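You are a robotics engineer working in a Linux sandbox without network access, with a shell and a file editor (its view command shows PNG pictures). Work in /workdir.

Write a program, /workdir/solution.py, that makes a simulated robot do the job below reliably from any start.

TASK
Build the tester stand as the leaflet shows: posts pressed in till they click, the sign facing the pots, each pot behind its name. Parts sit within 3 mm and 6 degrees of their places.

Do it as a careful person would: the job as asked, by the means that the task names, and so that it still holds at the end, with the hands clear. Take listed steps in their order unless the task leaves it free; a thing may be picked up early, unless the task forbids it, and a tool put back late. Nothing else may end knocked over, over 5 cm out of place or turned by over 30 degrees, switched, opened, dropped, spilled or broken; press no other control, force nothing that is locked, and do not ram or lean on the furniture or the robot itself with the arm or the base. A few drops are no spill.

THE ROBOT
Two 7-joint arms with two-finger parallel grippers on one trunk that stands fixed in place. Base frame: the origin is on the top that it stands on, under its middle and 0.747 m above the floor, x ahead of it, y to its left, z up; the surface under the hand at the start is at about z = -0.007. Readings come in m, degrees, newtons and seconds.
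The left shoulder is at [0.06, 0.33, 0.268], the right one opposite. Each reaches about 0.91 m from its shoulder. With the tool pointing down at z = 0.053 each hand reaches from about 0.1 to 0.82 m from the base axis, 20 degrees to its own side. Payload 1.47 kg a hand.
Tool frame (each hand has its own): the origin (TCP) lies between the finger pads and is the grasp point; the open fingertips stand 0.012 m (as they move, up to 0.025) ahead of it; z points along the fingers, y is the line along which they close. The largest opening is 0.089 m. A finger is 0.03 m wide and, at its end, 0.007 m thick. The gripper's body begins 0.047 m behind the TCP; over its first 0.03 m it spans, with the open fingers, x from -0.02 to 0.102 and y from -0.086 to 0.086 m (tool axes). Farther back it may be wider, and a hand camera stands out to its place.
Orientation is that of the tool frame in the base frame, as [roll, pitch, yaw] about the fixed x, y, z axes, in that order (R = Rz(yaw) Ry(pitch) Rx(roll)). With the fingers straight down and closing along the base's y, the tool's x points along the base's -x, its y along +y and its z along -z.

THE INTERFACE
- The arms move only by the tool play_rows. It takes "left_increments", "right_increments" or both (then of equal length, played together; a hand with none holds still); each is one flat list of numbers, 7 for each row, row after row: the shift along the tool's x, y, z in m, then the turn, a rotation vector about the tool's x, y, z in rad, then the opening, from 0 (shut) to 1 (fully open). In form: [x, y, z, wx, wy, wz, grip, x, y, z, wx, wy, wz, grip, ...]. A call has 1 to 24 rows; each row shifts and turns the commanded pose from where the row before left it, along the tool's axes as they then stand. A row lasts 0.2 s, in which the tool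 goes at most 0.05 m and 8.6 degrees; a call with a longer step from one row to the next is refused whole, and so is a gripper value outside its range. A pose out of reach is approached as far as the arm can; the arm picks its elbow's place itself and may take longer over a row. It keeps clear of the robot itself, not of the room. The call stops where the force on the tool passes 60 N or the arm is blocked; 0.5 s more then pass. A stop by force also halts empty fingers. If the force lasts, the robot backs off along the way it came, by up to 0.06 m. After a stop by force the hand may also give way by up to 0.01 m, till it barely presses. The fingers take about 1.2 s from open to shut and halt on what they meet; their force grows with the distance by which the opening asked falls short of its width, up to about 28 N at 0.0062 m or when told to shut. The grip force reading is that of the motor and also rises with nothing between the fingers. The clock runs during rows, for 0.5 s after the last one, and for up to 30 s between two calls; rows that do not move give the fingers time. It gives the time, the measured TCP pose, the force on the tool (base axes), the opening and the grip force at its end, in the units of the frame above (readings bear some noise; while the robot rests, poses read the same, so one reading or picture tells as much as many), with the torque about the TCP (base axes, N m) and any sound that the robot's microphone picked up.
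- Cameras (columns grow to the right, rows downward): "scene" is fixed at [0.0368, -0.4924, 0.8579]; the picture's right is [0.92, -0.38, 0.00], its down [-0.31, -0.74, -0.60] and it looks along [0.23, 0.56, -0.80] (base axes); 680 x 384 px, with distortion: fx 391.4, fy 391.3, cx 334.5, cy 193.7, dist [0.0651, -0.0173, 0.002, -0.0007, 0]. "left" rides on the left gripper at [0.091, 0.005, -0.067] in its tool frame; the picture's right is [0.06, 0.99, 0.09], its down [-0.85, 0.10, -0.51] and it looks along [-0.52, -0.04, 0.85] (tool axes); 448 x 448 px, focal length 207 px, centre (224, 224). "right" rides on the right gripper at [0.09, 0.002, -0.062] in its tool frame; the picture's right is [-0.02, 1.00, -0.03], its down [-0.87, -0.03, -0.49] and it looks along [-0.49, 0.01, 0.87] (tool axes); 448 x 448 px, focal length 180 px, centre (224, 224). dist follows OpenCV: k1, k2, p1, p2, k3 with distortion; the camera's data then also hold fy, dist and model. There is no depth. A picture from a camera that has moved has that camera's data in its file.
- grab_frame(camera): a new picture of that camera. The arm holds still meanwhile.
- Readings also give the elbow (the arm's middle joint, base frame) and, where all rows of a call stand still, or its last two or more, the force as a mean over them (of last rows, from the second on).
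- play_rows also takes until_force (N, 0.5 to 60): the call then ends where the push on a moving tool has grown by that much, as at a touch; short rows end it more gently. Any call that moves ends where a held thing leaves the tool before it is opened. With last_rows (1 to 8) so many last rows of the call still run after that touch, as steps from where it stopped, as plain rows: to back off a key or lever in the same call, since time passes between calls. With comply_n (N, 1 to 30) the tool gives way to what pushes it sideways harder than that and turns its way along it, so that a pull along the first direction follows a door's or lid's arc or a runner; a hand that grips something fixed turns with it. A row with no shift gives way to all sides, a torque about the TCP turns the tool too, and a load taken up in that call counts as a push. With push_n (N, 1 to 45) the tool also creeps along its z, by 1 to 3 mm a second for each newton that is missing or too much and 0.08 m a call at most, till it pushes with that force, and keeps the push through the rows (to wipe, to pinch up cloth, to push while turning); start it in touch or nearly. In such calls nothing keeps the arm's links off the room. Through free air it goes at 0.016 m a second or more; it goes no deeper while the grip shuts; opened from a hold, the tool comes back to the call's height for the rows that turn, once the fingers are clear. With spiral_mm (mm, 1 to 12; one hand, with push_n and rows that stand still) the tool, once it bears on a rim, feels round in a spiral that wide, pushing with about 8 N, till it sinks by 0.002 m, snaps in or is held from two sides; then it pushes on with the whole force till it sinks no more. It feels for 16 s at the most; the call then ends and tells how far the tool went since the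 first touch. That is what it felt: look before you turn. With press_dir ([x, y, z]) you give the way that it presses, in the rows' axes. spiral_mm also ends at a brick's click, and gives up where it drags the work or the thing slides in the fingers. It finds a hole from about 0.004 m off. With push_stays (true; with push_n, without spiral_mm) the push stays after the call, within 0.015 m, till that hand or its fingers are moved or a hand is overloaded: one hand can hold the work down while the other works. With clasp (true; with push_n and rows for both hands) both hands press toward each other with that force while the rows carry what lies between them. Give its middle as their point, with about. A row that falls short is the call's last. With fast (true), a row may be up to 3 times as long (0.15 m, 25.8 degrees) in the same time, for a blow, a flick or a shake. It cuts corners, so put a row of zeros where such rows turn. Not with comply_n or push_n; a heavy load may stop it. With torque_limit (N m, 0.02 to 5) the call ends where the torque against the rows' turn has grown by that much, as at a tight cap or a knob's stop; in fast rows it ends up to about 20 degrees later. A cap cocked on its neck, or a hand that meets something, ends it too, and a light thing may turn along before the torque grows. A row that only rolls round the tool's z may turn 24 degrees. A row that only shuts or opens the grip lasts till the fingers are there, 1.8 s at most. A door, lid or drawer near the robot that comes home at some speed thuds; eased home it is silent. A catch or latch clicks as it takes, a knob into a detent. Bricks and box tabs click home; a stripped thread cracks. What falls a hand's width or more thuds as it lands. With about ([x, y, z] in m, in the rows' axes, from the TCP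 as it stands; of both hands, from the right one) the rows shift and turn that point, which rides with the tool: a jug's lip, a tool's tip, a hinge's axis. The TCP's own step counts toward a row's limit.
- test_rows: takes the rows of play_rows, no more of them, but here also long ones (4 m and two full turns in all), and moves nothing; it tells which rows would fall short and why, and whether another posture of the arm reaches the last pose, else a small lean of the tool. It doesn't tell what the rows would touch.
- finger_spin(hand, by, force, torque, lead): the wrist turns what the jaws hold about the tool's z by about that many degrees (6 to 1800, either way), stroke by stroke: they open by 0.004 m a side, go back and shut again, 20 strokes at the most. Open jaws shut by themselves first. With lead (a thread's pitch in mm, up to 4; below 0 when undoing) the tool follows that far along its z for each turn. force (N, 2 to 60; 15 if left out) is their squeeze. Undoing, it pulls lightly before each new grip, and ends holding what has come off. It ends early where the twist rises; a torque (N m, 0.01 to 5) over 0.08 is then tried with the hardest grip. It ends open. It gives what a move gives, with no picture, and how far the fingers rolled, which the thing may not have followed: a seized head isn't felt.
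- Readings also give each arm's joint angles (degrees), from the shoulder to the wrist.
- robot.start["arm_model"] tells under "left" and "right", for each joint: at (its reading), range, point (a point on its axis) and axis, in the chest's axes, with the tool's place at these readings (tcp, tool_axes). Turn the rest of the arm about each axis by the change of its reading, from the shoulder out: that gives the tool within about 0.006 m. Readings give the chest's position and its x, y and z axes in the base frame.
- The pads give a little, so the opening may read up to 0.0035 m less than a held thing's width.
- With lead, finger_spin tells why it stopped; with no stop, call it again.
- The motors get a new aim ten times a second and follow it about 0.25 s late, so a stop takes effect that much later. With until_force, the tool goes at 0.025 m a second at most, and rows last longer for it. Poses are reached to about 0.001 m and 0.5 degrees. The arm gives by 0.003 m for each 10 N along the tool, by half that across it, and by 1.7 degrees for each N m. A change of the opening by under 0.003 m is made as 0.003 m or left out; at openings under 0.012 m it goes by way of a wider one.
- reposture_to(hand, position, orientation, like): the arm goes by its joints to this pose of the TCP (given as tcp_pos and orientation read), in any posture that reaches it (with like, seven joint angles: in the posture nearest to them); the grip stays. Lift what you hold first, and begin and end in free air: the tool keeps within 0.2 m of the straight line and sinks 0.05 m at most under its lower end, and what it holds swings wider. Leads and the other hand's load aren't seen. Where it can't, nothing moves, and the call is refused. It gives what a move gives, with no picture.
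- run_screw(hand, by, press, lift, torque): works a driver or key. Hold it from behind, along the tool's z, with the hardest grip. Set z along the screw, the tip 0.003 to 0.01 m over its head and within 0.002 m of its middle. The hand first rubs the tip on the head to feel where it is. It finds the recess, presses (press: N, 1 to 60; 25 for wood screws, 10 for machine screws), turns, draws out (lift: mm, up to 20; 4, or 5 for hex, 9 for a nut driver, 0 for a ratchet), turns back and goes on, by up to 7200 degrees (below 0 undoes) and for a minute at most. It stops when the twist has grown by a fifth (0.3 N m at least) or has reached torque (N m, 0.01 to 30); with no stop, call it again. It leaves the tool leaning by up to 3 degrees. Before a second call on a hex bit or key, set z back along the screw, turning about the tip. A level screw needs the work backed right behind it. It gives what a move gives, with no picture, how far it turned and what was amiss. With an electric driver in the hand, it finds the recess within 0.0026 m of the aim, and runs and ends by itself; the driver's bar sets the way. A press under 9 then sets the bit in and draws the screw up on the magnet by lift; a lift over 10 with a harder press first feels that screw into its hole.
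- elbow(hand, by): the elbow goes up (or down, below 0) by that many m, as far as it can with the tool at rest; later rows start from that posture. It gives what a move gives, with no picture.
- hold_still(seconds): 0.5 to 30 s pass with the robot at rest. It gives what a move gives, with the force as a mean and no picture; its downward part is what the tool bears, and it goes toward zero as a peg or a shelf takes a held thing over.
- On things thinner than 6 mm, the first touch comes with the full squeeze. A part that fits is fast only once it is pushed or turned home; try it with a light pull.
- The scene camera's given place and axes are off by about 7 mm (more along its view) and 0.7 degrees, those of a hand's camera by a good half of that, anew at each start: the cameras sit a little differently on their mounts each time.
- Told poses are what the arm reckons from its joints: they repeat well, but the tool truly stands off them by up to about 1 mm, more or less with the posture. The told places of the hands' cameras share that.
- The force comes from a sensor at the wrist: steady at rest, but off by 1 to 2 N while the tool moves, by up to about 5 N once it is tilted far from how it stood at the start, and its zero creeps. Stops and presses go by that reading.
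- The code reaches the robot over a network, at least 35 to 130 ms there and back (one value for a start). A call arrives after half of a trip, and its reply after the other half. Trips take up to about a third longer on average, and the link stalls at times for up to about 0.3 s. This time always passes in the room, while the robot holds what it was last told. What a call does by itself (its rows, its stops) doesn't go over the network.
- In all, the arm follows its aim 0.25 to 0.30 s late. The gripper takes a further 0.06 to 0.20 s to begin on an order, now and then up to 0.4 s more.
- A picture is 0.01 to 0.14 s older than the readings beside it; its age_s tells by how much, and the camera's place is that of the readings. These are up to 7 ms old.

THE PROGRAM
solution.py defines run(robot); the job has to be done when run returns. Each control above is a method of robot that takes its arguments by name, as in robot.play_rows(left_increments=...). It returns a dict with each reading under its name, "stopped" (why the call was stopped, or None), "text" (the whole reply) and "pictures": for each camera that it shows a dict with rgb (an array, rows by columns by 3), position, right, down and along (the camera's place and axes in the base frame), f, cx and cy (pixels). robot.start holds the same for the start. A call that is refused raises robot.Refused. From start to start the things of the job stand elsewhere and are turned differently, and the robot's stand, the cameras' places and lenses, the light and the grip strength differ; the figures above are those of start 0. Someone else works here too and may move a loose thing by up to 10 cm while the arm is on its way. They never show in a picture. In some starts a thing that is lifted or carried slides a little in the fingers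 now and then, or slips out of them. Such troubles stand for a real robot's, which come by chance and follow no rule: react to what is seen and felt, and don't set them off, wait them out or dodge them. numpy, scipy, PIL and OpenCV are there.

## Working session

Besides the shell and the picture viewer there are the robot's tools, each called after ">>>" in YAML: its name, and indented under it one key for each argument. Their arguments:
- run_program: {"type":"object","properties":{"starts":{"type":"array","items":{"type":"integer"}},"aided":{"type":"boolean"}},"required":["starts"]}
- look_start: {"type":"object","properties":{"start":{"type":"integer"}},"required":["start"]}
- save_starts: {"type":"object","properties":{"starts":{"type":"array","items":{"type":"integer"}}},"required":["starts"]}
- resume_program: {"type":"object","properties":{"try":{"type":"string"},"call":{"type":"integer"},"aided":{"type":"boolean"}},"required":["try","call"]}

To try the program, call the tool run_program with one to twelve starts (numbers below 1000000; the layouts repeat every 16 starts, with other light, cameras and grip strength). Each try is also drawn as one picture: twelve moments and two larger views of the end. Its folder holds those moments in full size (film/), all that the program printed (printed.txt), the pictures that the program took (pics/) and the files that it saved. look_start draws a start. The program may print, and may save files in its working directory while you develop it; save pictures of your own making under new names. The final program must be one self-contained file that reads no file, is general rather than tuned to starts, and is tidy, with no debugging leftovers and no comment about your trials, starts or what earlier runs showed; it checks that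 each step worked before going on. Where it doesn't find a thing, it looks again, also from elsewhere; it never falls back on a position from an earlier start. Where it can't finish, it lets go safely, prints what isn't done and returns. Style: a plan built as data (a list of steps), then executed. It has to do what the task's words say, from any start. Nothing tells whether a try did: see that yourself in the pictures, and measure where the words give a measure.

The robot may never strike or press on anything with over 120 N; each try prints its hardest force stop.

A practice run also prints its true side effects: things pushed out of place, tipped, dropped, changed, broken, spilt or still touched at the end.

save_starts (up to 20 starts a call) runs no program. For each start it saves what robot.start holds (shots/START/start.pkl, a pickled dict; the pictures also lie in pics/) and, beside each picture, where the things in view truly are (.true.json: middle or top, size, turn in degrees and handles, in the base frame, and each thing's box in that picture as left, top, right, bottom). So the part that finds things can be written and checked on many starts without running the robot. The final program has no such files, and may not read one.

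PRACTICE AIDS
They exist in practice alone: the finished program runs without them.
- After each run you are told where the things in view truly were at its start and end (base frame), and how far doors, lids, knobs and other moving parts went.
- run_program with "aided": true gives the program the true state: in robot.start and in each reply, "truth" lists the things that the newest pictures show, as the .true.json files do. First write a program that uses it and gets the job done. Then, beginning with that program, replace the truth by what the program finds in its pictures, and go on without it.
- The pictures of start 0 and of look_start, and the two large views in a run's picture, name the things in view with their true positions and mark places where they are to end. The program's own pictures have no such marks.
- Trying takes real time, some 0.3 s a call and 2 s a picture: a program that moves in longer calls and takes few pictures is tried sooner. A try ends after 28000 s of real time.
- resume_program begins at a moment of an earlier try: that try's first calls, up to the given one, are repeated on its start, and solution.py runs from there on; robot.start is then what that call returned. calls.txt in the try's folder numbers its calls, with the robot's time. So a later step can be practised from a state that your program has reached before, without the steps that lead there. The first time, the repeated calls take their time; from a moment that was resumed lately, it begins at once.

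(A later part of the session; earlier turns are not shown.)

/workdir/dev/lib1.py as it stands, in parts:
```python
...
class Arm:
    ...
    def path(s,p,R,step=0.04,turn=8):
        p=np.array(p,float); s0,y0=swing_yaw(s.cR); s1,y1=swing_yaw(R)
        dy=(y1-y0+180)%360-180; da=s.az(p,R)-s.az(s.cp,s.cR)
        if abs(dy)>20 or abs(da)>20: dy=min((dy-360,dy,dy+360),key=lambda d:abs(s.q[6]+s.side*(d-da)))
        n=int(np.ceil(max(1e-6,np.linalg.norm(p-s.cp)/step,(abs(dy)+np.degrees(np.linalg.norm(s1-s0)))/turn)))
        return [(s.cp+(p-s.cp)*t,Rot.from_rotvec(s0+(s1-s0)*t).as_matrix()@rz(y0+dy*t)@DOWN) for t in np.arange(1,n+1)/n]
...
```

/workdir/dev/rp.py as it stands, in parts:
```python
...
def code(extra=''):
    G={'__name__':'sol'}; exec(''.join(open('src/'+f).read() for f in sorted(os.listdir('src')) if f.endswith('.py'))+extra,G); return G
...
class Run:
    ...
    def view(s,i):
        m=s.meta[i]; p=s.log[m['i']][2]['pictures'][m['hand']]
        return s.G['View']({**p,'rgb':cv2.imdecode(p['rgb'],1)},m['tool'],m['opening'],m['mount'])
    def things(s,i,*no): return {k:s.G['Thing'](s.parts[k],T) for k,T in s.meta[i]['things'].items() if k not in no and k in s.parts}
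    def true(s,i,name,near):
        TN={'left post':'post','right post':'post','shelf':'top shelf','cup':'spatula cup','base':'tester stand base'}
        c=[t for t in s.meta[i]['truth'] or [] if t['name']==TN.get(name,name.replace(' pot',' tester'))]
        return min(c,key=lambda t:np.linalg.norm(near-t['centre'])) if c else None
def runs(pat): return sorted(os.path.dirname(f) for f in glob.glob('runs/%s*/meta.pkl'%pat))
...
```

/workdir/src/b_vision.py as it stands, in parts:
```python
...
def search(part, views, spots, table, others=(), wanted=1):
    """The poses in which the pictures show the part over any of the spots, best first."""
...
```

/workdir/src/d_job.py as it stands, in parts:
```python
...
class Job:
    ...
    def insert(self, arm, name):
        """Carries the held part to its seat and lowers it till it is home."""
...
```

```bash
cd /workdir && cat src/a_geometry.py; cat dev/hook.py
```

```text
"""Builds the tester stand: two posts, the top shelf, the sign, the cup and three pots.

Every part is found by fitting its outline to pictures of the hand cameras, which are first
calibrated on the stand's base. PLAN, at the end of the file, lists the steps.
"""
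import contextlib
import itertools
from collections import namedtuple
from functools import cached_property

import cv2
import numpy as np
from numpy.linalg import inv, norm
from scipy.optimize import least_squares
from scipy.spatial.transform import Rotation

MM = 1e-3
DEG = np.pi / 180
UP = np.array([0.0, 0.0, 1.0])


# ---------------------------------------------------------------- poses (4 x 4 matrices)

def frame(axes, origin):
    pose = np.eye(4)
    pose[:3, :3], pose[:3, 3] = axes[:3, :3], origin
    return pose


def shift(x, y, z):
    return frame(np.eye(3), (x, y, z))


def twist(x):
    """The pose of a shift x[:3] and a rotation vector x[3:6]."""
    return frame(cv2.Rodrigues(np.asarray(x[3:6], float))[0], x[:3])


def rx(degrees):
    return twist([0, 0, 0, degrees * DEG, 0, 0])


def ry(degrees):
    return twist([0, 0, 0, 0, degrees * DEG, 0])


def rz(degrees):
    return twist([0, 0, 0, 0, 0, degrees * DEG])


def apply(pose, points):
    """Points carried by a pose, or by each of a stack of poses."""
    moved = np.asarray(points) @ np.swapaxes(pose[..., :3, :3], -1, -2)
    return moved + (pose[:3, 3] if pose.ndim == 2 else pose[:, None, :3, 3])


def place(pose):
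    return pose[..., :3, 3]


def raised(pose, height):
    return shift(0, 0, height) @ pose


def unit(vector):
    return vector / (norm(vector, axis=-1, keepdims=True) + 1e-12)


def heading(vector):
    return np.arctan2(vector[1], vector[0]) / DEG


def wrap(degrees):
    return (degrees + 180) % 360 - 180


def angle(a, b):
    return np.arctan2(norm(np.cross(a, b)), np.dot(a, b)) / DEG


def swing(a, b):
    """The rotation vector of the shortest turn from direction a to direction b."""
    return unit(np.cross(a, b)) * angle(a, b) * DEG


def aligned(pose, axis, direction):
    """The pose turned about its origin till the given axis has that direction."""
    return frame(twist([0, 0, 0, *swing(pose[:3, axis], direction)]) @ pose, place(pose))


def grid(*axes):
    return np.stack(np.meshgrid(*axes, indexing="ij"), -1).reshape(-1, len(axes)).astype(float)


def span(low, high, step):
    return np.linspace(low, high, int(np.ceil((high - low) / step - 1e-6)) + 1)


def spread(turns, origins):
    """The stack of poses with each of the turns at each of the origins."""
    poses = np.tile(np.asarray(turns), (len(origins), 1, 1))
    poses[:, :3, 3] += np.repeat(origins, len(turns), 0)
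    return poses


# ---------------------------------------------------------------- shapes
# An edge is a row of six numbers: a point and the direction in which the edge runs there.

def line(a, b, trim=1.5 * MM):
    a, b = np.array(a, float), np.array(b, float)
    length, along = norm(b - a), unit(b - a)
    trim = min(trim, length / 3)
    t = span(trim, length - trim, 2.5 * MM)[:, None]
    return np.c_[a + t * along, 0 * t + along]


def ring(x, y, z, radius):
    a = np.linspace(0, 2 * np.pi, max(16, int(radius * 2.4 / MM)), endpoint=False)
    return np.c_[x + radius * np.cos(a), y + radius * np.sin(a), z + 0 * a, -np.sin(a), np.cos(a), 0 * a]


def rectangle(x, y, z, a, b, trim=1.5 * MM):
    ends = [(x - a, y - b, z), (x + a, y - b, z), (x + a, y + b, z), (x - a, y + b, z)]
    return np.vstack([line(ends[i - 1], ends[i], trim) for i in range(4)])


def facing(edges, eye):
    """How squarely the outer wall under each edge of a level outline faces the eye."""
    to_eye = unit(eye - edges[:, :3])
    return to_eye[:, 0] * edges[:, 4] - to_eye[:, 1] * edges[:, 3]


def box_corners(boxes):
    return np.vstack([grid(*box.T) for box in boxes])


def box_gaps(boxes, points):
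    """The least distance of the points from each box, below 0 where one lies inside."""
    if not len(points):
        return np.ones(len(boxes))
    out = np.maximum(boxes[:, None, 0] - points, points - boxes[:, None, 1])
    return (norm(np.maximum(out, 0), axis=2) + np.minimum(out.max(2), 0)).min(1)


def boxes_hide(boxes, eye, points):
    t = (boxes[:, :, None] - eye) / (points - eye + 1e-12)
    enter, leave = t.min(1).max(2), t.max(1).min(2)
    return ((enter < leave) & (enter < 1) & (enter > 0)).any(0)


Tint = namedtuple("Tint", "hue saturation value")
WOOD = Tint((15, 75), (0.2, 0.9), (0.1, 1))
DARK_BROWN = Tint((-5, 50), (0.25, 1), (0.06, 0.5))
ORANGE_BROWN = Tint((5, 50), (0.42, 1), (0.1, 1))
GREEN = Tint((75, 145), (0.33, 1), (0.08, 1))
PURPLE = Tint((245, 345), (0.13, 1), (0.06, 1))
TEAL = Tint((155, 215), (0.22, 1), (0.08, 1))
GREY = Tint((0, 360), (0, 0.33), (0.05, 0.85))


class Round:
    """A turned part: cylinders (bottom, top, radius) along z, about its middle."""
    sections = ()
    shows_top = True
    reversible = False
    along_mm = (0,)

    def __init__(self, scale, tint):
        self.tint, self.k = tint, scale * MM
        self.cylinders = np.array(self.sections) * scale * MM
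        self.half = self.cylinders[-1, 1]
        self.radius = self.cylinders[:, 2].max()
        self.cloud = np.vstack([ring(0, 0, z, r)[::2, :3] for low, high, r in self.cylinders
                                for z in span(low, high, 5 * MM)]
                               + [ring(0, 0, self.half, self.cylinders[-1, 2] * k)[::2, :3] for k in (0.3, 0.65)])
        self.skin = np.array(self.skin_mm) * scale * MM
        self.width = self.width_mm * scale * MM
        self.core = grid([0], [0], np.linspace(-0.6, 0.6, 5) * self.half)
        self.same = np.array([rz(a) for a in range(0, 360, 10)])

    def entries(self, eye, points):
        """For each cylinder, at what share of its way the ray to each point enters it."""
        d, shares = points - eye + 1e-12, []
        a, b = (d[:, :2] ** 2).sum(1), d[:, :2] @ eye[:2]
        for low, high, radius in self.cylinders + np.array([0.25, -0.25, -0.25]) * MM:
            root = np.sqrt(np.maximum(b * b - a * (eye[:2] @ eye[:2] - radius ** 2), 0))
            caps = (np.array([[low], [high]]) - eye[2]) / d[:, 2]
            enter, leave = np.maximum((-b - root) / a, caps.min(0)), np.minimum((root - b) / a, caps.max(0))
            shares.append(np.where((enter < leave) & (enter > 0), enter, np.inf))
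        return np.array(shares)

    def hides(self, eye, points, beyond=1.0):
        return self.entries(eye, points).min(0) < beyond

    def patches(self, eye):
        """Points that show the part's tint to the eye, and points that must not."""
        return self.skin, self.skin[:0]

    def edges(self, eye):
        edges = []
        for low, high, radius in self.cylinders:
            edges += [ring(0, 0, low, radius), ring(0, 0, high, radius)]
            for side in (-1, 1) if norm(eye[:2]) > 1.3 * radius else ():
                a = heading(eye) * DEG + side * np.arccos(radius / norm(eye[:2]))
                x, y = radius * np.cos(a), radius * np.sin(a)
                edges.append(line((x, y, low), (x, y, high)))
        edges = np.vstack(edges)
        top = self.shows_top & (edges[:, 2] > self.half - 1e-6) & (eye[2] > self.half)
        return edges[top | ~self.hides(eye, edges[:, :3], np.inf)]


class Post(Round):
    sections = ((-35, -24.3, 4.3), (-24.3, 24.3, 10.5), (24.3, 35, 4.3))
    skin_mm = ((0, 0, 0), (0, 0, -17), (0, 0, 17), (0, 0, -8), (0, 0, 8))
    width_mm = 22
    tips_mm = (-6, 1, -13, 8, 13)
    corners_mm = ((19, 0), (13, 0), (6, 0), (-2, 0.3), (-10, 0.6), (-17, 1.2), (24, 1.5), (30, 3))
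    shows_top = False
    reversible = True


class Cup(Round):
    sections = ((-22.2, -0.3, 17.8), (-0.3, 2.6, 21.2), (2.6, 22.2, 18.9))
    skin_mm = ((0, 0, 12), (11, 0, 12), (-11, 0, 12), (0, 11, 12), (0, -11, 12), (0, 0, -10))
    width_mm = 38.6
    tips_mm = (6, 10)
    corners_mm = ((18, 0), (12, 0.5))


class Pot(Round):
    sections = ((-19.2, 7, 21), (7, 19.5, 21.7))
    skin_mm = ((18, 0, 14), (-18, 0, 14), (9, 16, 14), (9, -16, 14), (-9, 16, 14), (-9, -16, 14))
    width_mm = 43.2
    tips_mm = (0, 6)
    corners_mm = ((14, 0), (8, 0), (19, 0.5))

    def patches(self, eye):
        lid, jar = self.skin, self.skin * (0.6, 0.6, -1)
        return lid[self.entries(eye, lid).argmin(0) == 1], jar[self.entries(eye, jar).argmin(0) == 0]


class Board:
    """A flat part: boxes about its middle, with holes and prints in its top."""
    tint = WOOD
    boxes_mm = holes_mm = prints_mm = skin_mm = ()
    core = np.zeros((1, 3))
    same = np.eye(4)[None]
    reversible = False

    def __init__(self, scale):
        k = self.k = scale * MM
        self.boxes = np.array(self.boxes_mm) * k
        a, b, self.half = self.boxes[0, 1]
        self.width = 2 * b
        self.skin = np.array(self.skin_mm) * k
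        self.cloud = np.vstack([grid(*[span(low, high, self.grain) for low, high in box.T]) for box in self.boxes])
        self.outline = rectangle(0, 0, self.half, a, b)
        self.marks = np.vstack(
            [np.zeros((0, 6))] + [ring(x * k, y * k, self.half, r * k) for x, y, r in self.holes_mm]
            + [rectangle(x * k, y * k, self.half, p * k, q * k, 3 * MM) for x, y, p, q in self.prints_mm])

    def hides(self, eye, points):
        return boxes_hide(self.boxes, eye, points)

    def patches(self, eye):
        return self.skin, self.skin[:0]

    def edges(self, eye):
        wall = facing(self.outline, eye)
        return np.vstack([self.outline[(wall < 0.02) | (wall > 0.2)], self.marks])


class Base(Board):
    """x runs along the row of pots, to the right of someone who reads the names; y away from them."""
    grain = 9 * MM
    boxes_mm = (((-125, -78, -9), (125, 78, 9)),)
    holes_mm = ((-95, 46, 5.2), (95, 46, 5.2))
    recesses_mm = ((-75, -26, 23.4), (0, -26, 23.4), (75, -26, 23.4))
    prints_mm = ((-75, -64, 33.7, 9.8), (0, -64, 33.7, 9.8), (75, -64, 33.7, 9.8))
    skin_mm = grid((-112, -37, 37, 112), (-30, 10), [9])

    def edges(self, eye):
        rims = np.vstack([ring(x, y, self.half, r) for x, y, r in np.array(self.recesses_mm) * self.k])
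        return np.vstack([super().edges(eye), rims[facing(rims, eye) > 0]])


class Shelf(Board):
    grain = 6 * MM
    boxes_mm = (((-115, -26, -6), (115, 26, 6)),)
    holes_mm = ((52, 0, 19), (-95, 0, 5.4), (95, 0, 5.4))
    prints_mm = ((-30, 0, 40.8, 3.3),)
    skin_mm = grid((-100, -60, -20, 20, 85), (-16, 16), [6])
    along_mm = (0, -20, 20, -40, 40, -60, 60, -80, 80)
    tips_mm = (-4.5,)


class Holder(Board):
    """One of the blocks on the tray in which the posts are kept."""
    tint = GREY
    grain = 3 * MM
    boxes_mm = (((-13, -13, -8), (13, 13, 8)),)
    holes_mm = ((0, 0, 5.5),)
    skin_mm = grid((-8, 8), (-8, 8), [8])


class Sign(Board):
    """Stands in its x-z plane, with the tab below and the lettering toward -y."""
    tint = PURPLE
    grain = 6 * MM
    boxes_mm = (((-60, -2.5, -27), (60, 2.5, 39)), ((-40, -2.5, -39), (40, 2.5, -27)))
    skin_mm = grid((0, -48, 48), [0], (10, -12, 29))
    along_mm = (0, -20, 20)
    tips_mm = (6,)
    rim_mm = (((53, 39), (-53, 39)), ((-60, 32), (-60, -27)), ((-60, -27), (-40, -27)),
              ((40, -27), (60, -27)), ((60, -27), (60, 32)))

    def edges(self, eye):
        edges = np.vstack([line((a[0], 0, a[1]), (b[0], 0, b[1])) for a, b in np.array(self.rim_mm) * self.k])
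        to_eye = eye - edges[:, :3]
        rim_in_view = to_eye[:, 0] * edges[:, 5] - to_eye[:, 2] * edges[:, 3] > 0
        near = np.array([0, np.copysign(self.width / 2, eye[1]), 0, 0, 0, 0])
        edges = [edges[rim_in_view] - near, edges[rim_in_view | (abs(eye[1]) > 3 * self.width)] + near]
        for side in (-1, 1):
            corner = np.array([52 * side, 0, 31]) * self.k
            out = side * unit(np.cross((0, 1, 0), eye - corner))
            if out[2] > -0.2:
                edges.append([(*(corner + 8 * self.k * out + (0, y * MM, 0)), 0, 1, 0) for y in span(-1, 1, 0.4)])
        return np.vstack(edges)


class FlatSign(Board):
    """The sign lying on a face, so that it can only be gripped by its edges."""
    grain = 6 * MM
    boxes_mm = (((-60, -39, -2.5), (60, 39, 2.5)),)
    along_mm = (25, -25)
    tips_mm = (-1.8,)


class Obstacle:
    """Points to keep off."""

    def __init__(self, cloud):
        self.cloud = cloud

    def hides(self, eye, points):
        return np.zeros(len(points), bool)


def leaflet_points(across, up):
    """Points on the leaflet, which leans back from its foot along x; in shares of its width and height."""
    return apply(rx(-35), grid(across, [0], up) * (0.43, 0, 0.35))


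Thing = namedtuple("Thing", "part pose")


def cloud_of(things):
    return np.vstack([np.zeros((0, 3))] + [apply(pose, part.cloud) for part, pose in things])


FULL_OPENING = 0.0887
FINGER_BOXES = 6


def fingertip(opening):
    """How far the fingertips stand ahead of the TCP: they swing forward as they shut."""
    return np.sqrt(0.055 ** 2 - (opening / 2 - 0.0089) ** 2) - 0.0305


def hand_boxes(opening):
    """The hand as boxes in the tool frame: fingers first, then links, body, camera and wrist."""
    h, t = opening / 2 / MM, fingertip(opening) / MM
    halves = np.array([((-11, h, t - 5), (11, h + 6.5, t)), ((-16, h, t - 41), (16, h + 6.5, t - 3.5)),
                       ((-9, h, t - 41), (9, h + 9.5, t - 9)), ((-16, h, t - 56), (16, h + 16, t - 39)),
                       ((-16, min(h, 20), t - 75), (16, h + 30, t - 54))])
    mirrored = np.sort(halves * (1, -1, 1), axis=1)
    wide = max(56, h + 42)
    body = [((-21, -wide, -100), (21, wide, -47)), ((-60, -56, -150), (40, 56, -77)),
            ((66, -25, -115), (122, 25, -47)), ((20, -15, -135), (100, 15, -85)), ((-50, -50, -290), (50, 50, -150))]
    return np.vstack([np.stack([halves, mirrored], 1).reshape(-1, 2, 3), body]) * MM


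class Hand:
    """A hand as the other one sees it and has to keep clear of it."""

    def __init__(self, opening):
        self.boxes = hand_boxes(opening) + np.array([[-MM], [MM]])
        self.cloud = np.vstack([grid(*[span(low, high, 0.02) for low, high in box.T]) for box in self.boxes])

    def hides(self, eye, points):
        return boxes_hide(self.boxes, eye, points)



# ======== dev hook
import pickle as _pk, time as _tm, traceback as _tb
np.set_printoptions(precision=1, suppress=True, linewidth=220)
_LOG=[]; _VIEWS=[]; _S={'t':0,'truth':{},'job':None,'n':0}
def _f(p): return '[%s]'%' '.join('%.1f'%v for v in np.ravel(p))
def _pose(T): return '%s yaw %.1f tilt %.1f'%(_f(place(T)/MM),heading(T[:3,0]),angle(T[:3,2],UP))
def _tool(T): 
    t,y=tilt_and_yaw(T); return '%s yaw %.0f tilt %.0f'%(_f(place(T)/MM),y,norm(t)/DEG)
def _say(*a): print('%d|%.0f'%(_S['n'],_S['t']),*a)
class _Tap:
    def __init__(s,r): s.r=r; s.start=r.start; s.Refused=r.Refused
    def __getattr__(s,k):
        def call(**kw):
            try: rep=getattr(s.r,k)(**kw)
            except s.r.Refused as e:
                _LOG.append((k,kw,str(e))); _say('REFUSED',k,str(e)[:200]); raise
            _S['n']+=1; _S['t']=rep.get('t',_S['t'])
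            keep=dict(rep)
            if rep.get('pictures'): keep['pictures']={c:{**p,'rgb':cv2.imencode('.png',np.asarray(p['rgb']))[1]} for c,p in rep['pictures'].items()}
            _LOG.append((k,kw,keep))
            if k=='test_rows' and 'every row is in reach' not in rep['text']: _say('  test:',rep['text'][:170].replace('\n',' '))
            if rep.get('heard'): _say('  heard',rep['heard'])
            if rep.get('stopped') and 'as was asked' not in rep['stopped']: _say('  stopped',rep['stopped'][:150])
            if k=='grab_frame': _S['truth']=rep.get('truth')
            return rep
        return call
def _wrap(cls,name,after=None,before=None):
    old=getattr(cls,name)
    def new(*a,**k):
        if before: before(*a,**k)
        r=old(*a,**k)
        if after: after(r,*a,**k)
        return r
    new.__name__=name; setattr(cls,name,new)
_TN={'left post':'post','right post':'post','shelf':'top shelf','sign':'sign','cup':'spatula cup','base':'tester stand base','lemongrass pot':'lemongrass tester','turmeric pot':'turmeric tester','vanilla pot':'vanilla tester'}
def _err(name,T):
    c=[t for t in _S['truth'] or [] if t['name']==_TN[name]]
    if not c: return ''
    t=min(c,key=lambda t:norm(place(T)-t['centre'])); return 'ERR %s tyaw %s ttilt %s'%(_f((place(T)-t['centre'])/MM),t.get('yaw'),t.get('tilt'))
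def _insp(r,j,name,*a):
    T=j.things[name].pose; off=''
    if name in j.seats and j.seats[name].host in j.things:
        o=inv(j.seat_pose(name))@T
        if norm(place(o))<.03: off='OFF %s'%_pose(o)
    _say('inspect',name,'v%d'%(len(_VIEWS)-1),off or _pose(T),'q%.2f'%judge(j.parts[name],T,_S['views'],j.others(name)).score,_err(name,T))
def _slim():
    if _S.get('replay') and len(_VIEWS)>16:
        for k in ('hsv','edge_distance'): _VIEWS[-17][0].__dict__.pop(k,None)
_wrap(Job,'inspect',_insp)
_wrap(Job,'look_around',lambda r,*a:_S.update(views=r))
_wrap(Arm,'view',lambda r,a:_VIEWS.append((r,dict(_S['job'].things),_S['truth']) if _S.get('replay') else None) or _slim())
_META=[]
def _meta(r,a):
    j=_S['job']; _META.append(dict(i=len(_LOG)-1,n=_S['n'],hand=a.name,tool=a.pose,opening=a.opening,mount=a.mount,things={k:t.pose for k,t in j.things.items() if k in j.parts and k not in j.lost},load=a.load and a.load.pose,name=_S.get('name'),table=j.table,scale=j.parts and j.parts['base'].k/MM))
_wrap(Arm,'view',_meta)
_wrap(Job,'mount',None,lambda j,n:_S.update(name=n))
_wrap(Job,'__init__',lambda r,j,*a:_S.update(job=j))
_wrap(Job,'measure',lambda r,j,h:_say('calibrated',h,_pose(j.things['base'].pose),'s %.4f'%(j.parts['base'].k/MM),_err('base',j.things['base'].pose)))
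_wrap(Job,'survey',lambda r,j,h:_say('survey',h,'missing',[n for n in j.parts if n in j.lost and j.seats.get(n,['right'])[0]==h]))
_wrap(Job,'confirm',lambda r,j,n,*a:n not in j.lost or _say('  LOST',n,'v%d'%(len(_VIEWS)-1)))
_wrap(Job,'choose',lambda r,j,n,*a:_say(' choose',r[0].name,_tool(r[1].tool),'cost %.1f open %.0f'%(r[1].cost,r[1].opening/MM),'' if not r[2] else 'STOPOVER '+_pose(a[0][r[2]])))
_wrap(Job,'pick',lambda r,j,arm,n,*a:_S.update(v0=len(_VIEWS)-1) or _say(' picked v%d open %.1f/%.1f'%(len(_VIEWS)-1,arm.opening/MM,j.parts[n].width/MM)))
_wrap(Arm,'lower',lambda r,a,d,*k:_say('  lower %.1f went %.1f'%(d/MM,(_S['z']-a.pose[2,3])/MM),'F',_f(a.force)),lambda a,*k:_S.update(z=a.pose[2,3]))
_wrap(Arm,'push',lambda r,a,f,*k:_say('  push went',_f((place(a.pose)-_S['p'])/MM),'F',_f(a.force-f)),lambda a,*k:_S.update(p=place(a.pose)))
_HOLD=[]
def _ch(r,j,arm,name,*a):
    _HOLD.append((name,_S['v'],len(_VIEWS),_S['held'],_S['look'],arm.load.pose,arm.pose,_S['v0']))
    _say('  hold v%d+%d'%(_S['v'],len(_VIEWS)-_S['v']-1),_tool(arm.pose),'slid',_f(step_between(_S['held'],arm.load.pose)[:3]/MM),'%.1f'%distance(_S['held'],arm.load.pose)[1],_err(name,arm.pose@arm.load.pose),'mytilt %.1f'%angle((arm.pose@arm.load.pose)[:3,2],UP))
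_wrap(Job,'check_hold',_ch,lambda j,arm,*a:_S.update(held=arm.load.pose,look=j.held_look,v=len(_VIEWS)))
_wrap(Job,'check_host',lambda r,j,arm,n:(not r or distance(_S['host'],j.seat_pose(n))[0]>1) and _say('  host',r,_f((place(j.seat_pose(n))-place(_S['host']))/MM)),lambda j,arm,n:_S.update(host=j.seat_pose(n)))
_wrap(Job,'stand_down',None,lambda *a:print(_tb.format_exc()[-600:]))
def _final(robot):
    T=sum([l[2].get('truth') or [] for l in _LOG if l[0]=='grab_frame'][-3:],[]); j=_S['job']
    if not any(t['name']==_TN['base'] for t in T) or not j.parts: return
    b=[t for t in T if t['name']==_TN['base']][0]; B=frame(j.things['base'].pose,b['centre']); k=j.parts['base'].k; bad=[]; worst=0
    for n,s in j.seats.items():
        p=np.array([s.x,s.y,9+s.z])+((0,46,62) if s.host=='shelf' else 0); c=[t for t in T if t['name']==_TN[n]]
        if not c: bad.append(n+' unseen'); continue
        t=min(c,key=lambda t:norm(apply(B,p*k)-t['centre'])); e=(apply(inv(B),t['centre'])-p*k)/MM; worst=max(worst,norm(e))
        if norm(e)>2.5 or min(t['tilt'],180-t['tilt'] if 'post' in n else 99)>3 or (n in('sign','shelf') and abs(wrap(t['yaw']-b['yaw']))>3): bad.append('%s %s yaw %s tilt %s'%(n,_f(e),t['yaw'],t['tilt']))
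    _say('FINAL worst %.1f'%worst,bad,len(j.clicked))
_CHAOS=[]
def _drop(r,a,*k):
    n=_S.get('name')
    if a.load and n in _S['drop']:
        _S['drop'][n]-=1
        if _S['drop'][n]<0 or k==():
            del _S['drop'][n]; _say('CHAOS drop',n,_tool(a.pose)); a.open_to(a.opening+.008); a.open_to(0); raise Trouble('dropped')
_wrap(Arm,'swing_to',_drop)
_wrap(Job,'check_hold',None,lambda j,a,*k:_drop(0,a))
PLAN=[Step(getattr(Job,s.action.__name__),*s[1:]) for s in PLAN]
_run=run
def run(robot):
    _S['replay']=getattr(robot,'__dict__',{}).get('replay')
    g=np.random.default_rng(int(np.asarray(robot.start['pictures']['scene']['rgb']).sum())); _S['drop']={str(g.choice(c)):int(g.integers(0,3)) for c in _CHAOS}
    try: _run(_Tap(robot)); _final(_Tap(robot))
    except Exception: print(_tb.format_exc())
    finally:
        import resource; _say('end, cpu %.0f views %d rss %d'%(_tm.process_time(),len(_VIEWS),resource.getrusage(0).ru_maxrss//1000))
        if not getattr(robot,'__dict__',{}).get('replay'): _pk.dump((robot.start,_LOG),open('log.pkl','wb')); _pk.dump(_META,open('meta.pkl','wb')); print('.'+' '*2600+'.')
```

```bash
cd /workdir && export OPENBLAS_NUM_THREADS=1 && cat dev/slips.py && python3 dev/slips.py 01 | tail -50; cat dev/rp.py; cat dev/sum.sh; cat dev/ed.py; ls runs | tr '\n' ' '; df -h . | tail -1
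```

```text
import sys; sys.path.insert(0,'dev')
from rp import *
for d in runs(sys.argv[1]):
    st,log=pickle.load(open(d+'/log.pkl','rb')); M=pickle.load(open(d+'/meta.pkl','rb'))
    for i,(k,kw,rep) in enumerate(log):
        if isinstance(rep,str) or 'left the tool' not in str(rep.get('stopped')): continue
        m=[m for m in M if m['i']<i][-1]; h=m['hand']; t0=[l[2]['t'] for l in log[:m['i']] if 't' in l[2] and not isinstance(l[2],str)][-1]
        print(d[5:],m['name'],k,'dt %.1f'%(rep['t']-t0),'moved',(np.array(rep[h+'_tcp_pos'])-m['tool'][:3,3])*1e3,'open %.1f'%(rep[h+'_opening']*1e3),rep.get('heard'))
012_start13 shelf play_rows dt 1.6 moved [21.5 -5.8 84.3] open 23.9 None
015_start10 shelf play_rows dt 2.2 moved [  3.6  12.  116.7] open 22.4 None
015_start12 sign play_rows dt 1.6 moved [-0.2  0.2 96. ] open 0.0 None
015_start9 turmeric pot reposture_to dt 7.5 moved [-49.  172.2 117.5] open 16.0 thud
016_start26 shelf play_rows dt 1.9 moved [  0.9   3.2 103.3] open 11.7 None
016_start33 shelf play_rows dt 1.9 moved [  0.4   0.5 101.3] open 14.0 None
016_start39 shelf reposture_to dt 5.3 moved [  57.  -228.1   93.6] open 27.6 None
016_start5 left post reposture_to dt 6.0 moved [-10.2 294.9  95.9] open 0.0 thud
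017_start8 sign play_rows dt 14.1 moved [ -26.5 -436.8  260.5] open 58.8 thud
# from rp import *; G=replay(run[,code]) -> namespace after the replay (G['_VIEWS'], G['_S']['job'])
import pickle,cv2,numpy as np,io,contextlib,glob,os
np.set_printoptions(precision=1,suppress=True,linewidth=220)
class End(BaseException): pass
class Fake:
    class Refused(Exception): pass
    def __init__(s,run,upto=1e9):
        s.start,s.log=pickle.load(open(run+'/log.pkl','rb')); s.i=0; s.replay=True; s.upto=upto
    def __getattr__(s,k):
        def call(**kw):
            if s.i>=min(len(s.log),s.upto) or s.log[s.i][0]!=k: raise End((s.i,k))
            rep=s.log[s.i][2]; s.i+=1
            if isinstance(rep,str): raise s.Refused(rep)
            if rep.get('pictures'): rep={**rep,'pictures':{c:{**p,'rgb':cv2.imdecode(p['rgb'],1)} for c,p in rep['pictures'].items()}}
            return rep
        return call
def R(n): return n if '/' in n else glob.glob('runs/'+n.replace('_','_start'))[0]
def code(extra=''):
    G={'__name__':'sol'}; exec(''.join(open('src/'+f).read() for f in sorted(os.listdir('src')) if f.endswith('.py'))+extra,G); return G
def replay(run,upto=1e9,new=False,quiet=True):
    run=R(run); G={'__name__':'sol'}; exec(open('solution.py' if new else run+'/solution.py').read().split('# ======== dev hook')[0]+(open('dev/hook.py').read() if new or '_slim' not in open(run+'/solution.py').read() else open(run+'/solution.py').read().split('# ======== dev hook')[1]),G)
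    with contextlib.redirect_stdout(io.StringIO()) if quiet else contextlib.nullcontext():
        try: G['run'](Fake(run,upto))
        except End as e: print('replay ended',e)
    return G
def draw(G,v,things,sc=1.,crop=None,size=200,plain=False):
    im=cv2.resize((255*(v.image[...,::-1]/255)**.75).astype(np.uint8),None,fx=sc,fy=sc,interpolation=cv2.INTER_CUBIC)
    things=[t for t in (things.values() if isinstance(things,dict) else things) if hasattr(t[0],'edges')]
    for t in [] if plain else things:
        part,T=t; E,_=G['edges_in_view'](part,T,v,[o for o in things if o is not t])
        if len(E)<3: continue
        m=v.match(T,E,2)
        for p,a,b in zip(v.pixels(G['apply'](T,E[:,:3])),m.weight,m.offset):
            cv2.circle(im,tuple(int(round(q)) for q in (p+.5)*sc-.5),1 if sc>1.3 else 0,(0,255,0) if a>.5 and abs(b)<1.1 else (0,0,255),-1)
    if crop is not None:
        c=np.clip((v.pixels(np.array(crop))*sc).astype(int),size,im.shape[0]-size); im=im[c[1]-size:c[1]+size,c[0]-size:c[0]+size]
    return np.ascontiguousarray(im)
def sheet(ims,cols=3,out='v/a.png'):
    ims=list(ims); ims+=[0*ims[0]]*(-len(ims)%cols); cv2.imwrite(out,np.vstack([np.hstack(ims[i:i+cols]) for i in range(0,len(ims),cols)]))
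def calls(run,a,b):
    st,log=pickle.load(open(R(run)+'/log.pkl','rb'))
    for i,(k,kw,rep) in list(enumerate([l for l in log if not isinstance(l[2],str)],1))[a-1:b]:
        h=kw.get('hand') or kw.get('camera') or [x for x in kw if 'incr' in x][0].split('_')[0]
        if h+'_tcp_pos' not in rep: print(i,k,h,rep['text'][:150] if k=='test_rows' else ''); continue
        print(i,k[:4],h[0],len(kw.get(h+'_increments',[]))//7,{a:b for a,b in kw.items() if 'incr' not in a and a not in('position','orientation','like','press_dir')} or '','t',rep['t'],np.array(rep[h+'_tcp_pos'])*1e3,np.array(rep[h+'_orientation']),'F',rep[h+'_contact_force'],'o %.1f'%(rep[h+'_opening']*1e3),'q',np.round(rep[h+'_joint angles']).astype(int),(rep['stopped'] or '')[:60])
def disk_views(G,run,hand):
    "views of one hand rebuilt from pics/ (open fingers assumed), calibrated on the first seven"
    import json
    fs=sorted(glob.glob(R(run)+'/pics/*_%s.png'%hand),key=lambda f:int(os.path.basename(f).split('_')[0]))[1:]
    vs=[]
    for f in fs:
        p=json.load(open(f[:-3]+'json')); p['rgb']=cv2.imread(f)[...,::-1]
        cam=G['frame'](G['Rotation'].from_matrix(np.c_[p['right'],p['down'],p['along']]).as_matrix(),p['position'])
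        M=G['frame'](G['Rotation'].from_matrix(np.c_[[0,1,0],[-.866,0,-.5],[-.5,0,.866]]).as_matrix(),(.09,0,-.065))
        vs.append(G['View'](p,cam@np.linalg.inv(M),.0887,np.eye(4)))
    s=list(G['refit_sightings']([(v,G['find_base'](v,G['Base'](1),.011,G['span'](.84,1.16,.02))) for v in vs[:7]])); c=G['solve_mount'](s)
    for v in vs: v.remount(c.mount)
    return vs,c
class Run:
    "Run(G,'015_1'): .meta[i] (hand,tool,things,load,name,truth), .view(i), .parts, .things(i)"
    def __init__(s,G,run):
        s.G=G; s.dir=R(run); s.start,s.log=pickle.load(open(s.dir+'/log.pkl','rb')); s.meta=pickle.load(open(s.dir+'/meta.pkl','rb'))
        for m in s.meta: m['truth']=s.log[m['i']][2].get('truth')
        k=s.scale=s.meta[-1]['scale']; s.table=s.meta[-1]['table']; g=lambda n:G[n]
        s.parts={'base':g('Base')(k),'shelf':g('Shelf')(k),'sign':g('Sign')(k),'lemongrass pot':g('Pot')(k,g('GREEN')),'cup':g('Cup')(k,g('GREY')),**dict.fromkeys(g('WARM_POTS'),g('Pot')(k,g('ORANGE_BROWN'))),**dict.fromkeys(g('POSTS'),g('Post')(k,g('DARK_BROWN'))),**dict.fromkeys(g('HOLDERS'),g('Holder')(k))}
    def view(s,i):
        m=s.meta[i]; p=s.log[m['i']][2]['pictures'][m['hand']]
        return s.G['View']({**p,'rgb':cv2.imdecode(p['rgb'],1)},m['tool'],m['opening'],m['mount'])
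    def things(s,i,*no): return {k:s.G['Thing'](s.parts[k],T) for k,T in s.meta[i]['things'].items() if k not in no and k in s.parts}
    def true(s,i,name,near):
        TN={'left post':'post','right post':'post','shelf':'top shelf','cup':'spatula cup','base':'tester stand base'}
        c=[t for t in s.meta[i]['truth'] or [] if t['name']==TN.get(name,name.replace(' pot',' tester'))]
        return min(c,key=lambda t:np.linalg.norm(near-t['centre'])) if c else None
def runs(pat): return sorted(os.path.dirname(f) for f in glob.glob('runs/%s*/meta.pkl'%pat))
def carries(r):
    "(name, first view, last own view before any correction, side view or None, true slide in the tool frame mm, true tilt - believed tilt)"
    G=r.G; M=r.meta; inv=np.linalg.inv
    for i,m in enumerate(M):
        if m['load'] is not None and M[i-1]['load'] is None and M[i-1]['hand']==m['hand']:
            j=i
            while j+1<len(M) and M[j+1]['load'] is not None and M[j+1]['hand']==m['hand'] and j<i+2: j+=1
            if j==i: continue
            t=[r.true(k,m['name'],(M[k]['tool']@m['load'])[:3,3]) for k in (i,j)]
            if None in t: continue
            d=G['apply'](inv(M[j]['tool']),t[1]['centre'])-G['apply'](inv(m['tool']),t[0]['centre'])
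            yield m['name'],i,j,(j+1 if j+1<len(M) and M[j+1]['hand']!=m['hand'] else None),d*1e3,min(t[1]['tilt'],180-t[1]['tilt'])
#!/bin/sh
# dev/sum.sh 015 : oddities of each try
for d in runs/$1_start*; do echo "== ${d#runs/} $(grep -aE 'is built|end, cpu|FINAL' $d/printed.txt | tr '\n' ' ' | sed -E 's/The tester stand is//; s/[0-9]+\|[0-9]+ FINAL//; s/end, cpu.*//')"; grep -avE 'FINAL|inspect|choose [a-z]+ \[[^S]*$|picked|lower|push went|heard snap|ERR \[-?[01]\.. -?[01]\.. -?[01]\..\].*mytilt|missing \[\]|calibrated|host True|is built|end, cpu|^\.|^ *$|Not done|holder|stopped stopped' $d/printed.txt | sed -E 's/hold (v[0-9+]+) .* slid/hold \1 slid/; s/; the commanded pose is now the measured one//; s/tyaw [-0-9.]+ //; s/it found no way.*//; s/the (left|right) arm stopped: stopped//' | grep -av 'slid.*[0-9]  mytilt' | cut -c1-140 | head -${2:-14}; done
def edit(name,*pairs):
    p='/workdir/'+({'a':'src/a_geometry.py','b':'src/b_vision.py','c':'src/c_motion.py','d':'src/d_job.py','h':'dev/hook.py'}[name]); s=open(p).read()
    for a,b in zip(pairs[::2],pairs[1::2]):
        if isinstance(a,tuple):
            assert s.count(a[0])==1,(s.count(a[0]),a[0]); i=s.index(a[0]); j=s.index(a[1],i+1) if a[1] else len(s); s=s[:i]+b+s[j:]
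        else:
            assert s.count(a)==1,(s.count(a),a); s=s.replace(a,b)
    open(p,'w').write(s)
002_start0 003_start13 005_start0 006_start0 007_start3 008_start0 008_start1 008_start10 008_start11 008_start12 008_start13 008_start15 008_start2 008_start4 008_start5 008_start7 008_start9 009_start13 010_start13 011_start13 012_start13 012_start3 013_start0 013_start1 013_start2 013_start4 013_start5 013_start6 013_start7 013_start8 014_start2 015_start1 015_start10 015_start11 015_start12 015_start14 015_start15 015_start16 015_start2 015_start4 015_start5 015_start7 015_start9 016_start10 016_start11 016_start19 016_start22 016_start24 016_start26 016_start28 016_start29 016_start33 016_start39 016_start5 016_start7 017_start14 017_start2 017_start6 017_start8 /dev/vda        252G  4.7G   77G   6% /
```

```bash
cd /workdir && export OPENBLAS_NUM_THREADS=1 && cat > dev/w1.py <<'E'
import sys; sys.path.insert(0,'dev')
from rp import *
G=code()
for d in runs('015')+runs('016'):
    r=Run(G,d); out=[]
    # first three views in which both pots are known afterwards
    first=next((i for i,m in enumerate(r.meta) if 'turmeric pot' in m['things'] and 'vanilla pot' in m['things']),None)
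    if first is None: continue
    th=r.things(first)
    vs=[r.view(i) for i in range(first-3,first)]
    g=[G['shade'](G['apply'](th[n].pose,th[n].part.skin),vs,[t for k,t in th.items() if k!=n]) for n in G['WARM_POTS']]
    ok=[np.linalg.norm(np.array(r.true(first-1,n,th[n].pose[:3,3])['centre'])-th[n].pose[:3,3])*1e3 if r.true(first-1,n,th[n].pose[:3,3]) else -1 for n in G['WARM_POTS']]
    print(d[5:],first,'T h%.0f s%.2f v%.2f'%tuple(g[0]),'V h%.0f s%.2f v%.2f'%tuple(g[1]),'margin %.2f'%(G['glow'](g[0])-G['glow'](g[1])),np.round(ok,1))
E
python3 dev/w1.py
```

```text
015_start1 20 T h35 s0.95 v0.82 V h29 s0.80 v0.37 margin 0.59 [1.  0.8]
015_start10 20 T h33 s0.95 v0.86 V h29 s0.78 v0.45 margin 0.58 [0.7 0.8]
015_start12 20 T h22 s0.80 v0.80 V h16 s0.60 v0.37 margin 0.64 [0.4 1. ]
015_start14 20 T h28 s0.76 v0.56 V h24 s0.55 v0.45 margin 0.31 [1.7 1.2]
015_start15 20 T h36 s0.90 v0.88 V h31 s0.80 v0.29 margin 0.68 [1.2 0.6]
015_start16 20 T h26 s0.85 v0.54 V h21 s0.62 v0.37 margin 0.40 [0.4 0.9]
015_start2 20 T h29 s0.67 v0.75 V h18 s0.50 v0.33 margin 0.59 [1.2 0.3]
015_start4 20 T h39 s0.90 v0.89 V h35 s0.62 v0.32 margin 0.84 [0.6 0.9]
015_start7 20 T h29 s0.89 v0.72 V h25 s0.66 v0.38 margin 0.57 [1.8 0.9]
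015_start9 20 T h30 s0.76 v0.85 V h24 s0.59 v0.40 margin 0.63 [0.5 0.8]
016_start10 20 T h33 s0.97 v0.82 V h29 s0.79 v0.47 margin 0.52 [1.  1.3]
016_start11 20 T h31 s0.80 v0.75 V h26 s0.64 v0.29 margin 0.61 [0.7 1.1]
016_start19 20 T h29 s0.86 v0.67 V h25 s0.65 v0.58 margin 0.30 [1.1 1.9]
016_start22 20 T h33 s0.97 v0.85 V h28 s0.70 v0.52 margin 0.60 [0.8 1. ]
016_start24 20 T h26 s0.81 v0.86 V h17 s0.57 v0.32 margin 0.79 [1.2 1.4]
016_start26 20 T h26 s0.79 v0.83 V h19 s0.56 v0.42 margin 0.64 [1.7 2.3]
016_start28 20 T h24 s0.69 v0.64 V h19 s0.50 v0.30 margin 0.53 [1.2 0.6]
016_start29 20 T h24 s0.65 v0.91 V h15 s0.49 v0.25 margin 0.82 [0.5 1.7]
016_start33 20 T h39 s0.59 v0.82 V h30 s0.58 v0.42 margin 0.41 [0.5 0.8]
016_start39 20 T h25 s0.86 v0.60 V h22 s0.66 v0.33 margin 0.47 [0.2 0.8]
016_start5 20 T h29 s0.83 v0.94 V h23 s0.60 v0.31 margin 0.86 [0.2 2.3]
016_start7 20 T h29 s0.88 v0.69 V h26 s0.67 v0.35 margin 0.55 [1.8 1. ]
```

```bash
cd /workdir && grep -a -n -A28 'CHAOS drop sign' runs/017_start6/printed.txt | cut -c1-200 | head -60; grep -a 'inspect base' runs/016_start*/printed.txt | cut -c1-150
```

```text
36:241|324 CHAOS drop sign [289.3 86.8 148.6] yaw 89 tilt 0
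37-dropped; looking again
38-247|333   stopped stopped in row 3 (left hand): the force on the tool passed its limit at 82 N (the readings are from after the stop); the commanded pose is now the mea
39-the sign can't be set down as it is held
40-248|335   lower 145.5 went 1.7 F [-0.3 0.2 1.1]
41-257|346 inspect sign v62 [348.3 345.6 108.5] yaw 89.1 tilt 0.0 q0.51 ERR [-1.7 0.6 14.5] tyaw 88.0 ttilt 0
42-257|346  choose left [348.3 345.6 138.2] yaw -91 tilt 0 cost 0.1 open 21 
43-the sign seems to have moved; looking again
44-271|366 inspect sign v66 [348.9 345.6 106.8] yaw 88.5 tilt 1.1 q0.62 ERR [-1.1 0.6 12.8] tyaw 88.0 ttilt 0
45-271|366  choose left [348.4 345.8 136.5] yaw -91 tilt 1 cost 0.2 open 21 
46-278|378   lower 45.1 went 46.1 F [-0.5 0.3 0.2]
47-the sign seems to have moved; looking again
48-287|388 inspect sign v71 [349.3 345.9 105.6] yaw 88.9 tilt 1.3 q0.62 ERR [-0.7 0.9 11.6] tyaw 88.0 ttilt 0
49-287|388  choose left [348.8 346.5 135.3] yaw -91 tilt 1 cost 0.2 open 21 
50-294|400   lower 44.9 went 44.7 F [-0.4 0.4 0.5]
51-the sign seems to have moved; looking again
52-303|410 inspect sign v76 [349.0 345.6 100.8] yaw 88.3 tilt 0.0 q0.67 ERR [-1.0 0.6 6.8] tyaw 88.0 ttilt 0
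53-303|410  choose left [349.0 345.6 130.6] yaw -92 tilt 0 cost 0.1 open 21 
54-310|422   lower 44.6 went 43.8 F [-0.1 -0.2 0.3]
55-313|424  picked v79 open 4.8/4.7
56-319|431   host False [0.0 0.0 0.0]
57-326|440   LOST base v83
58-326|440   LOST shelf v83
59-346|467 inspect shelf v92 OFF [0.0 0.1 -1.1] yaw -0.1 tilt 0.0 q0.71 ERR [-0.2 0.5 -1.0] tyaw 88.0 ttilt 0
60-359|485   hold v93+1 [348.5 345.0 151.1] yaw -92 tilt 0 slid [-0.9 -0.0 -10.1] 0.1 ERR [-0.5 -0.2 -0.6] tyaw 88.0 ttilt 0 mytilt 0.2
61-362|489   lower 27.1 went 7.8 F [-0.6 0.1 0.4]
62-363|491   lower 19.3 went 8.1 F [-0.7 -0.1 1.3]
63-380|515 inspect sign v97 OFF [0.3 -0.9 -0.2] yaw -0.2 tilt 0.0 q0.85 ERR [-0.1 0.6 -1.3] tyaw 88.0 ttilt 0
64-394|535 inspect cup v100 [227.5 -278.8 18.6] yaw 0.0 tilt 0.0 q0.70 ERR [-0.5 0.2 -0.4] tyaw 27.0 ttilt 0
runs/016_start10/printed.txt:523|740 inspect base v119 [235.6 198.3 -0.5] yaw -84.8 tilt 0.0 q0.91 ERR [0.6 -0.7 -0.5] tyaw -85.0 ttilt 0
runs/016_start11/printed.txt:469|667 inspect base v118 [222.0 -25.7 6.4] yaw -89.4 tilt 0.0 q0.96 ERR [0.0 0.3 -0.6] tyaw -90.0 ttilt 0
runs/016_start19/printed.txt:490|655 inspect base v122 [262.2 87.4 0.8] yaw -87.8 tilt 0.0 q0.95 ERR [0.2 0.4 -0.2] tyaw -88.0 ttilt 0
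runs/016_start22/printed.txt:416|559 inspect base v111 [246.2 58.6 1.4] yaw -91.2 tilt 0.0 q0.94 ERR [0.2 -0.4 -0.6] tyaw -91.0 ttilt 0
runs/016_start24/printed.txt:476|651 inspect base v115 [270.7 102.5 5.8] yaw -92.5 tilt 0.0 q0.95 ERR [0.7 0.5 -0.2] tyaw -93.0 ttilt 0
runs/016_start26/printed.txt:599|855 inspect base v137 [232.6 196.8 -0.9] yaw -84.7 tilt 0.0 q0.91 ERR [-0.4 -0.2 -0.9] tyaw -85.0 ttilt 0
runs/016_start28/printed.txt:461|639 inspect base v119 [281.7 -8.4 0.6] yaw -92.6 tilt 0.0 q0.93 ERR [-1.3 0.6 0.6] tyaw -93.0 ttilt 0
runs/016_start29/printed.txt:464|607 inspect base v114 [263.4 -13.1 1.4] yaw -96.0 tilt 0.0 q0.93 ERR [0.4 -0.1 -0.6] tyaw -96.0 ttilt 0
runs/016_start33/printed.txt:493|706 inspect base v125 [260.8 137.9 0.2] yaw -83.3 tilt 0.0 q0.91 ERR [0.8 0.9 0.2] tyaw -83.0 ttilt 0
runs/016_start39/printed.txt:505|676 inspect base v123 [273.0 85.5 1.8] yaw -94.3 tilt 0.0 q0.96 ERR [0.0 -0.5 -0.2] tyaw -94.0 ttilt 0
runs/016_start5/printed.txt:510|741 inspect base v128 [213.2 84.6 4.3] yaw -93.2 tilt 0.0 q0.91 ERR [0.2 -0.4 -0.7] tyaw -93.0 ttilt 0
runs/016_start7/printed.txt:522|714 inspect base v139 [272.0 84.5 2.6] yaw -94.6 tilt 0.0 q0.96 ERR [-1.0 -0.5 0.6] tyaw -94.0 ttilt 0
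```

```bash
cd /workdir && export OPENBLAS_NUM_THREADS=1 && cat > dev/w2.py <<'E'
import sys,re; sys.path.insert(0,'dev')
from rp import *
from collections import defaultdict
G=code(); S=G['SEATS']; order=list(S); F=defaultdict(list); T=defaultdict(list); Q=defaultdict(list)
for d in runs('015')+runs('016'):
    r=Run(G,d); done=set()
    for l in open(d+'/printed.txt',errors='ignore'):
        m=re.search(r'inspect (.*) v(\d+) (OFF)?.* q([0-9.]+)',l)
        if not m: continue
        if not m[3]: Q[m[1]].append(float(m[4])); continue
        name,i=m[1],int(m[2]); done.add(name)
        vs=[r.view(k) for k in range(i-2,i+1)]; th=r.things(min(i+1,len(r.meta)-1))
        for n,s in S.items():
            if s.host not in done|{'base'} or (n in done and n!=name) or s.host not in th: continue
            x=s.x if s.x is not None else {'l':-75,'t':0,'v':75}[n[0]]
            p,P=th[s.host]; seat=P@G['shift'](x*p.k,s.y*p.k,p.half+s.z*p.k)
            f=G['settle'](r.parts[n],seat,vs,[t for k,t in th.items() if k!=n],(4,3))
            (T if n==name else F)[n].append(f.score)
for n in order: print(n,'true',np.round(np.sort(T[n])[:4],2).tolist(),'false',np.round(np.sort(F[n])[-3:],2).tolist(),'tray',sorted(Q[n])[:5])
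E
time python3 dev/w2.py
```

```text
left post true [0.83, 0.87, 0.88, 0.91] false [] tray [0.69, 0.69, 0.7, 0.71, 0.71]
right post true [0.81, 0.84, 0.84, 0.88] false [0.08, 0.09, 0.11] tray [0.55, 0.61, 0.63, 0.63, 0.67]
shelf true [0.82, 0.84, 0.85, 0.87] false [0.32, 0.33, 0.33] tray [0.93, 0.94, 0.94, 0.94, 0.95]
sign true [0.63, 0.68, 0.74, 0.75] false [0.02, 0.02, 0.02] tray [0.76, 0.77, 0.78, 0.78, 0.79]
cup true [0.78, 0.81, 0.83, 0.85] false [0.05, 0.05, 0.06] tray [0.61, 0.64, 0.68, 0.71, 0.72]
lemongrass pot true [0.72, 0.74, 0.75, 0.75] false [0.11, 0.13, 0.15] tray [0.83, 0.85, 0.85, 0.85, 0.86]
turmeric pot true [0.72, 0.73, 0.74, 0.75] false [0.61, 0.62, 0.62] tray [0.82, 0.82, 0.83, 0.85, 0.87]
vanilla pot true [0.7, 0.7, 0.71, 0.72] false [0.59, 0.63, 0.65] tray [0.8, 0.8, 0.82, 0.82, 0.84]
real	1m1.560s
user	1m1.023s
sys	0m0.459s
```

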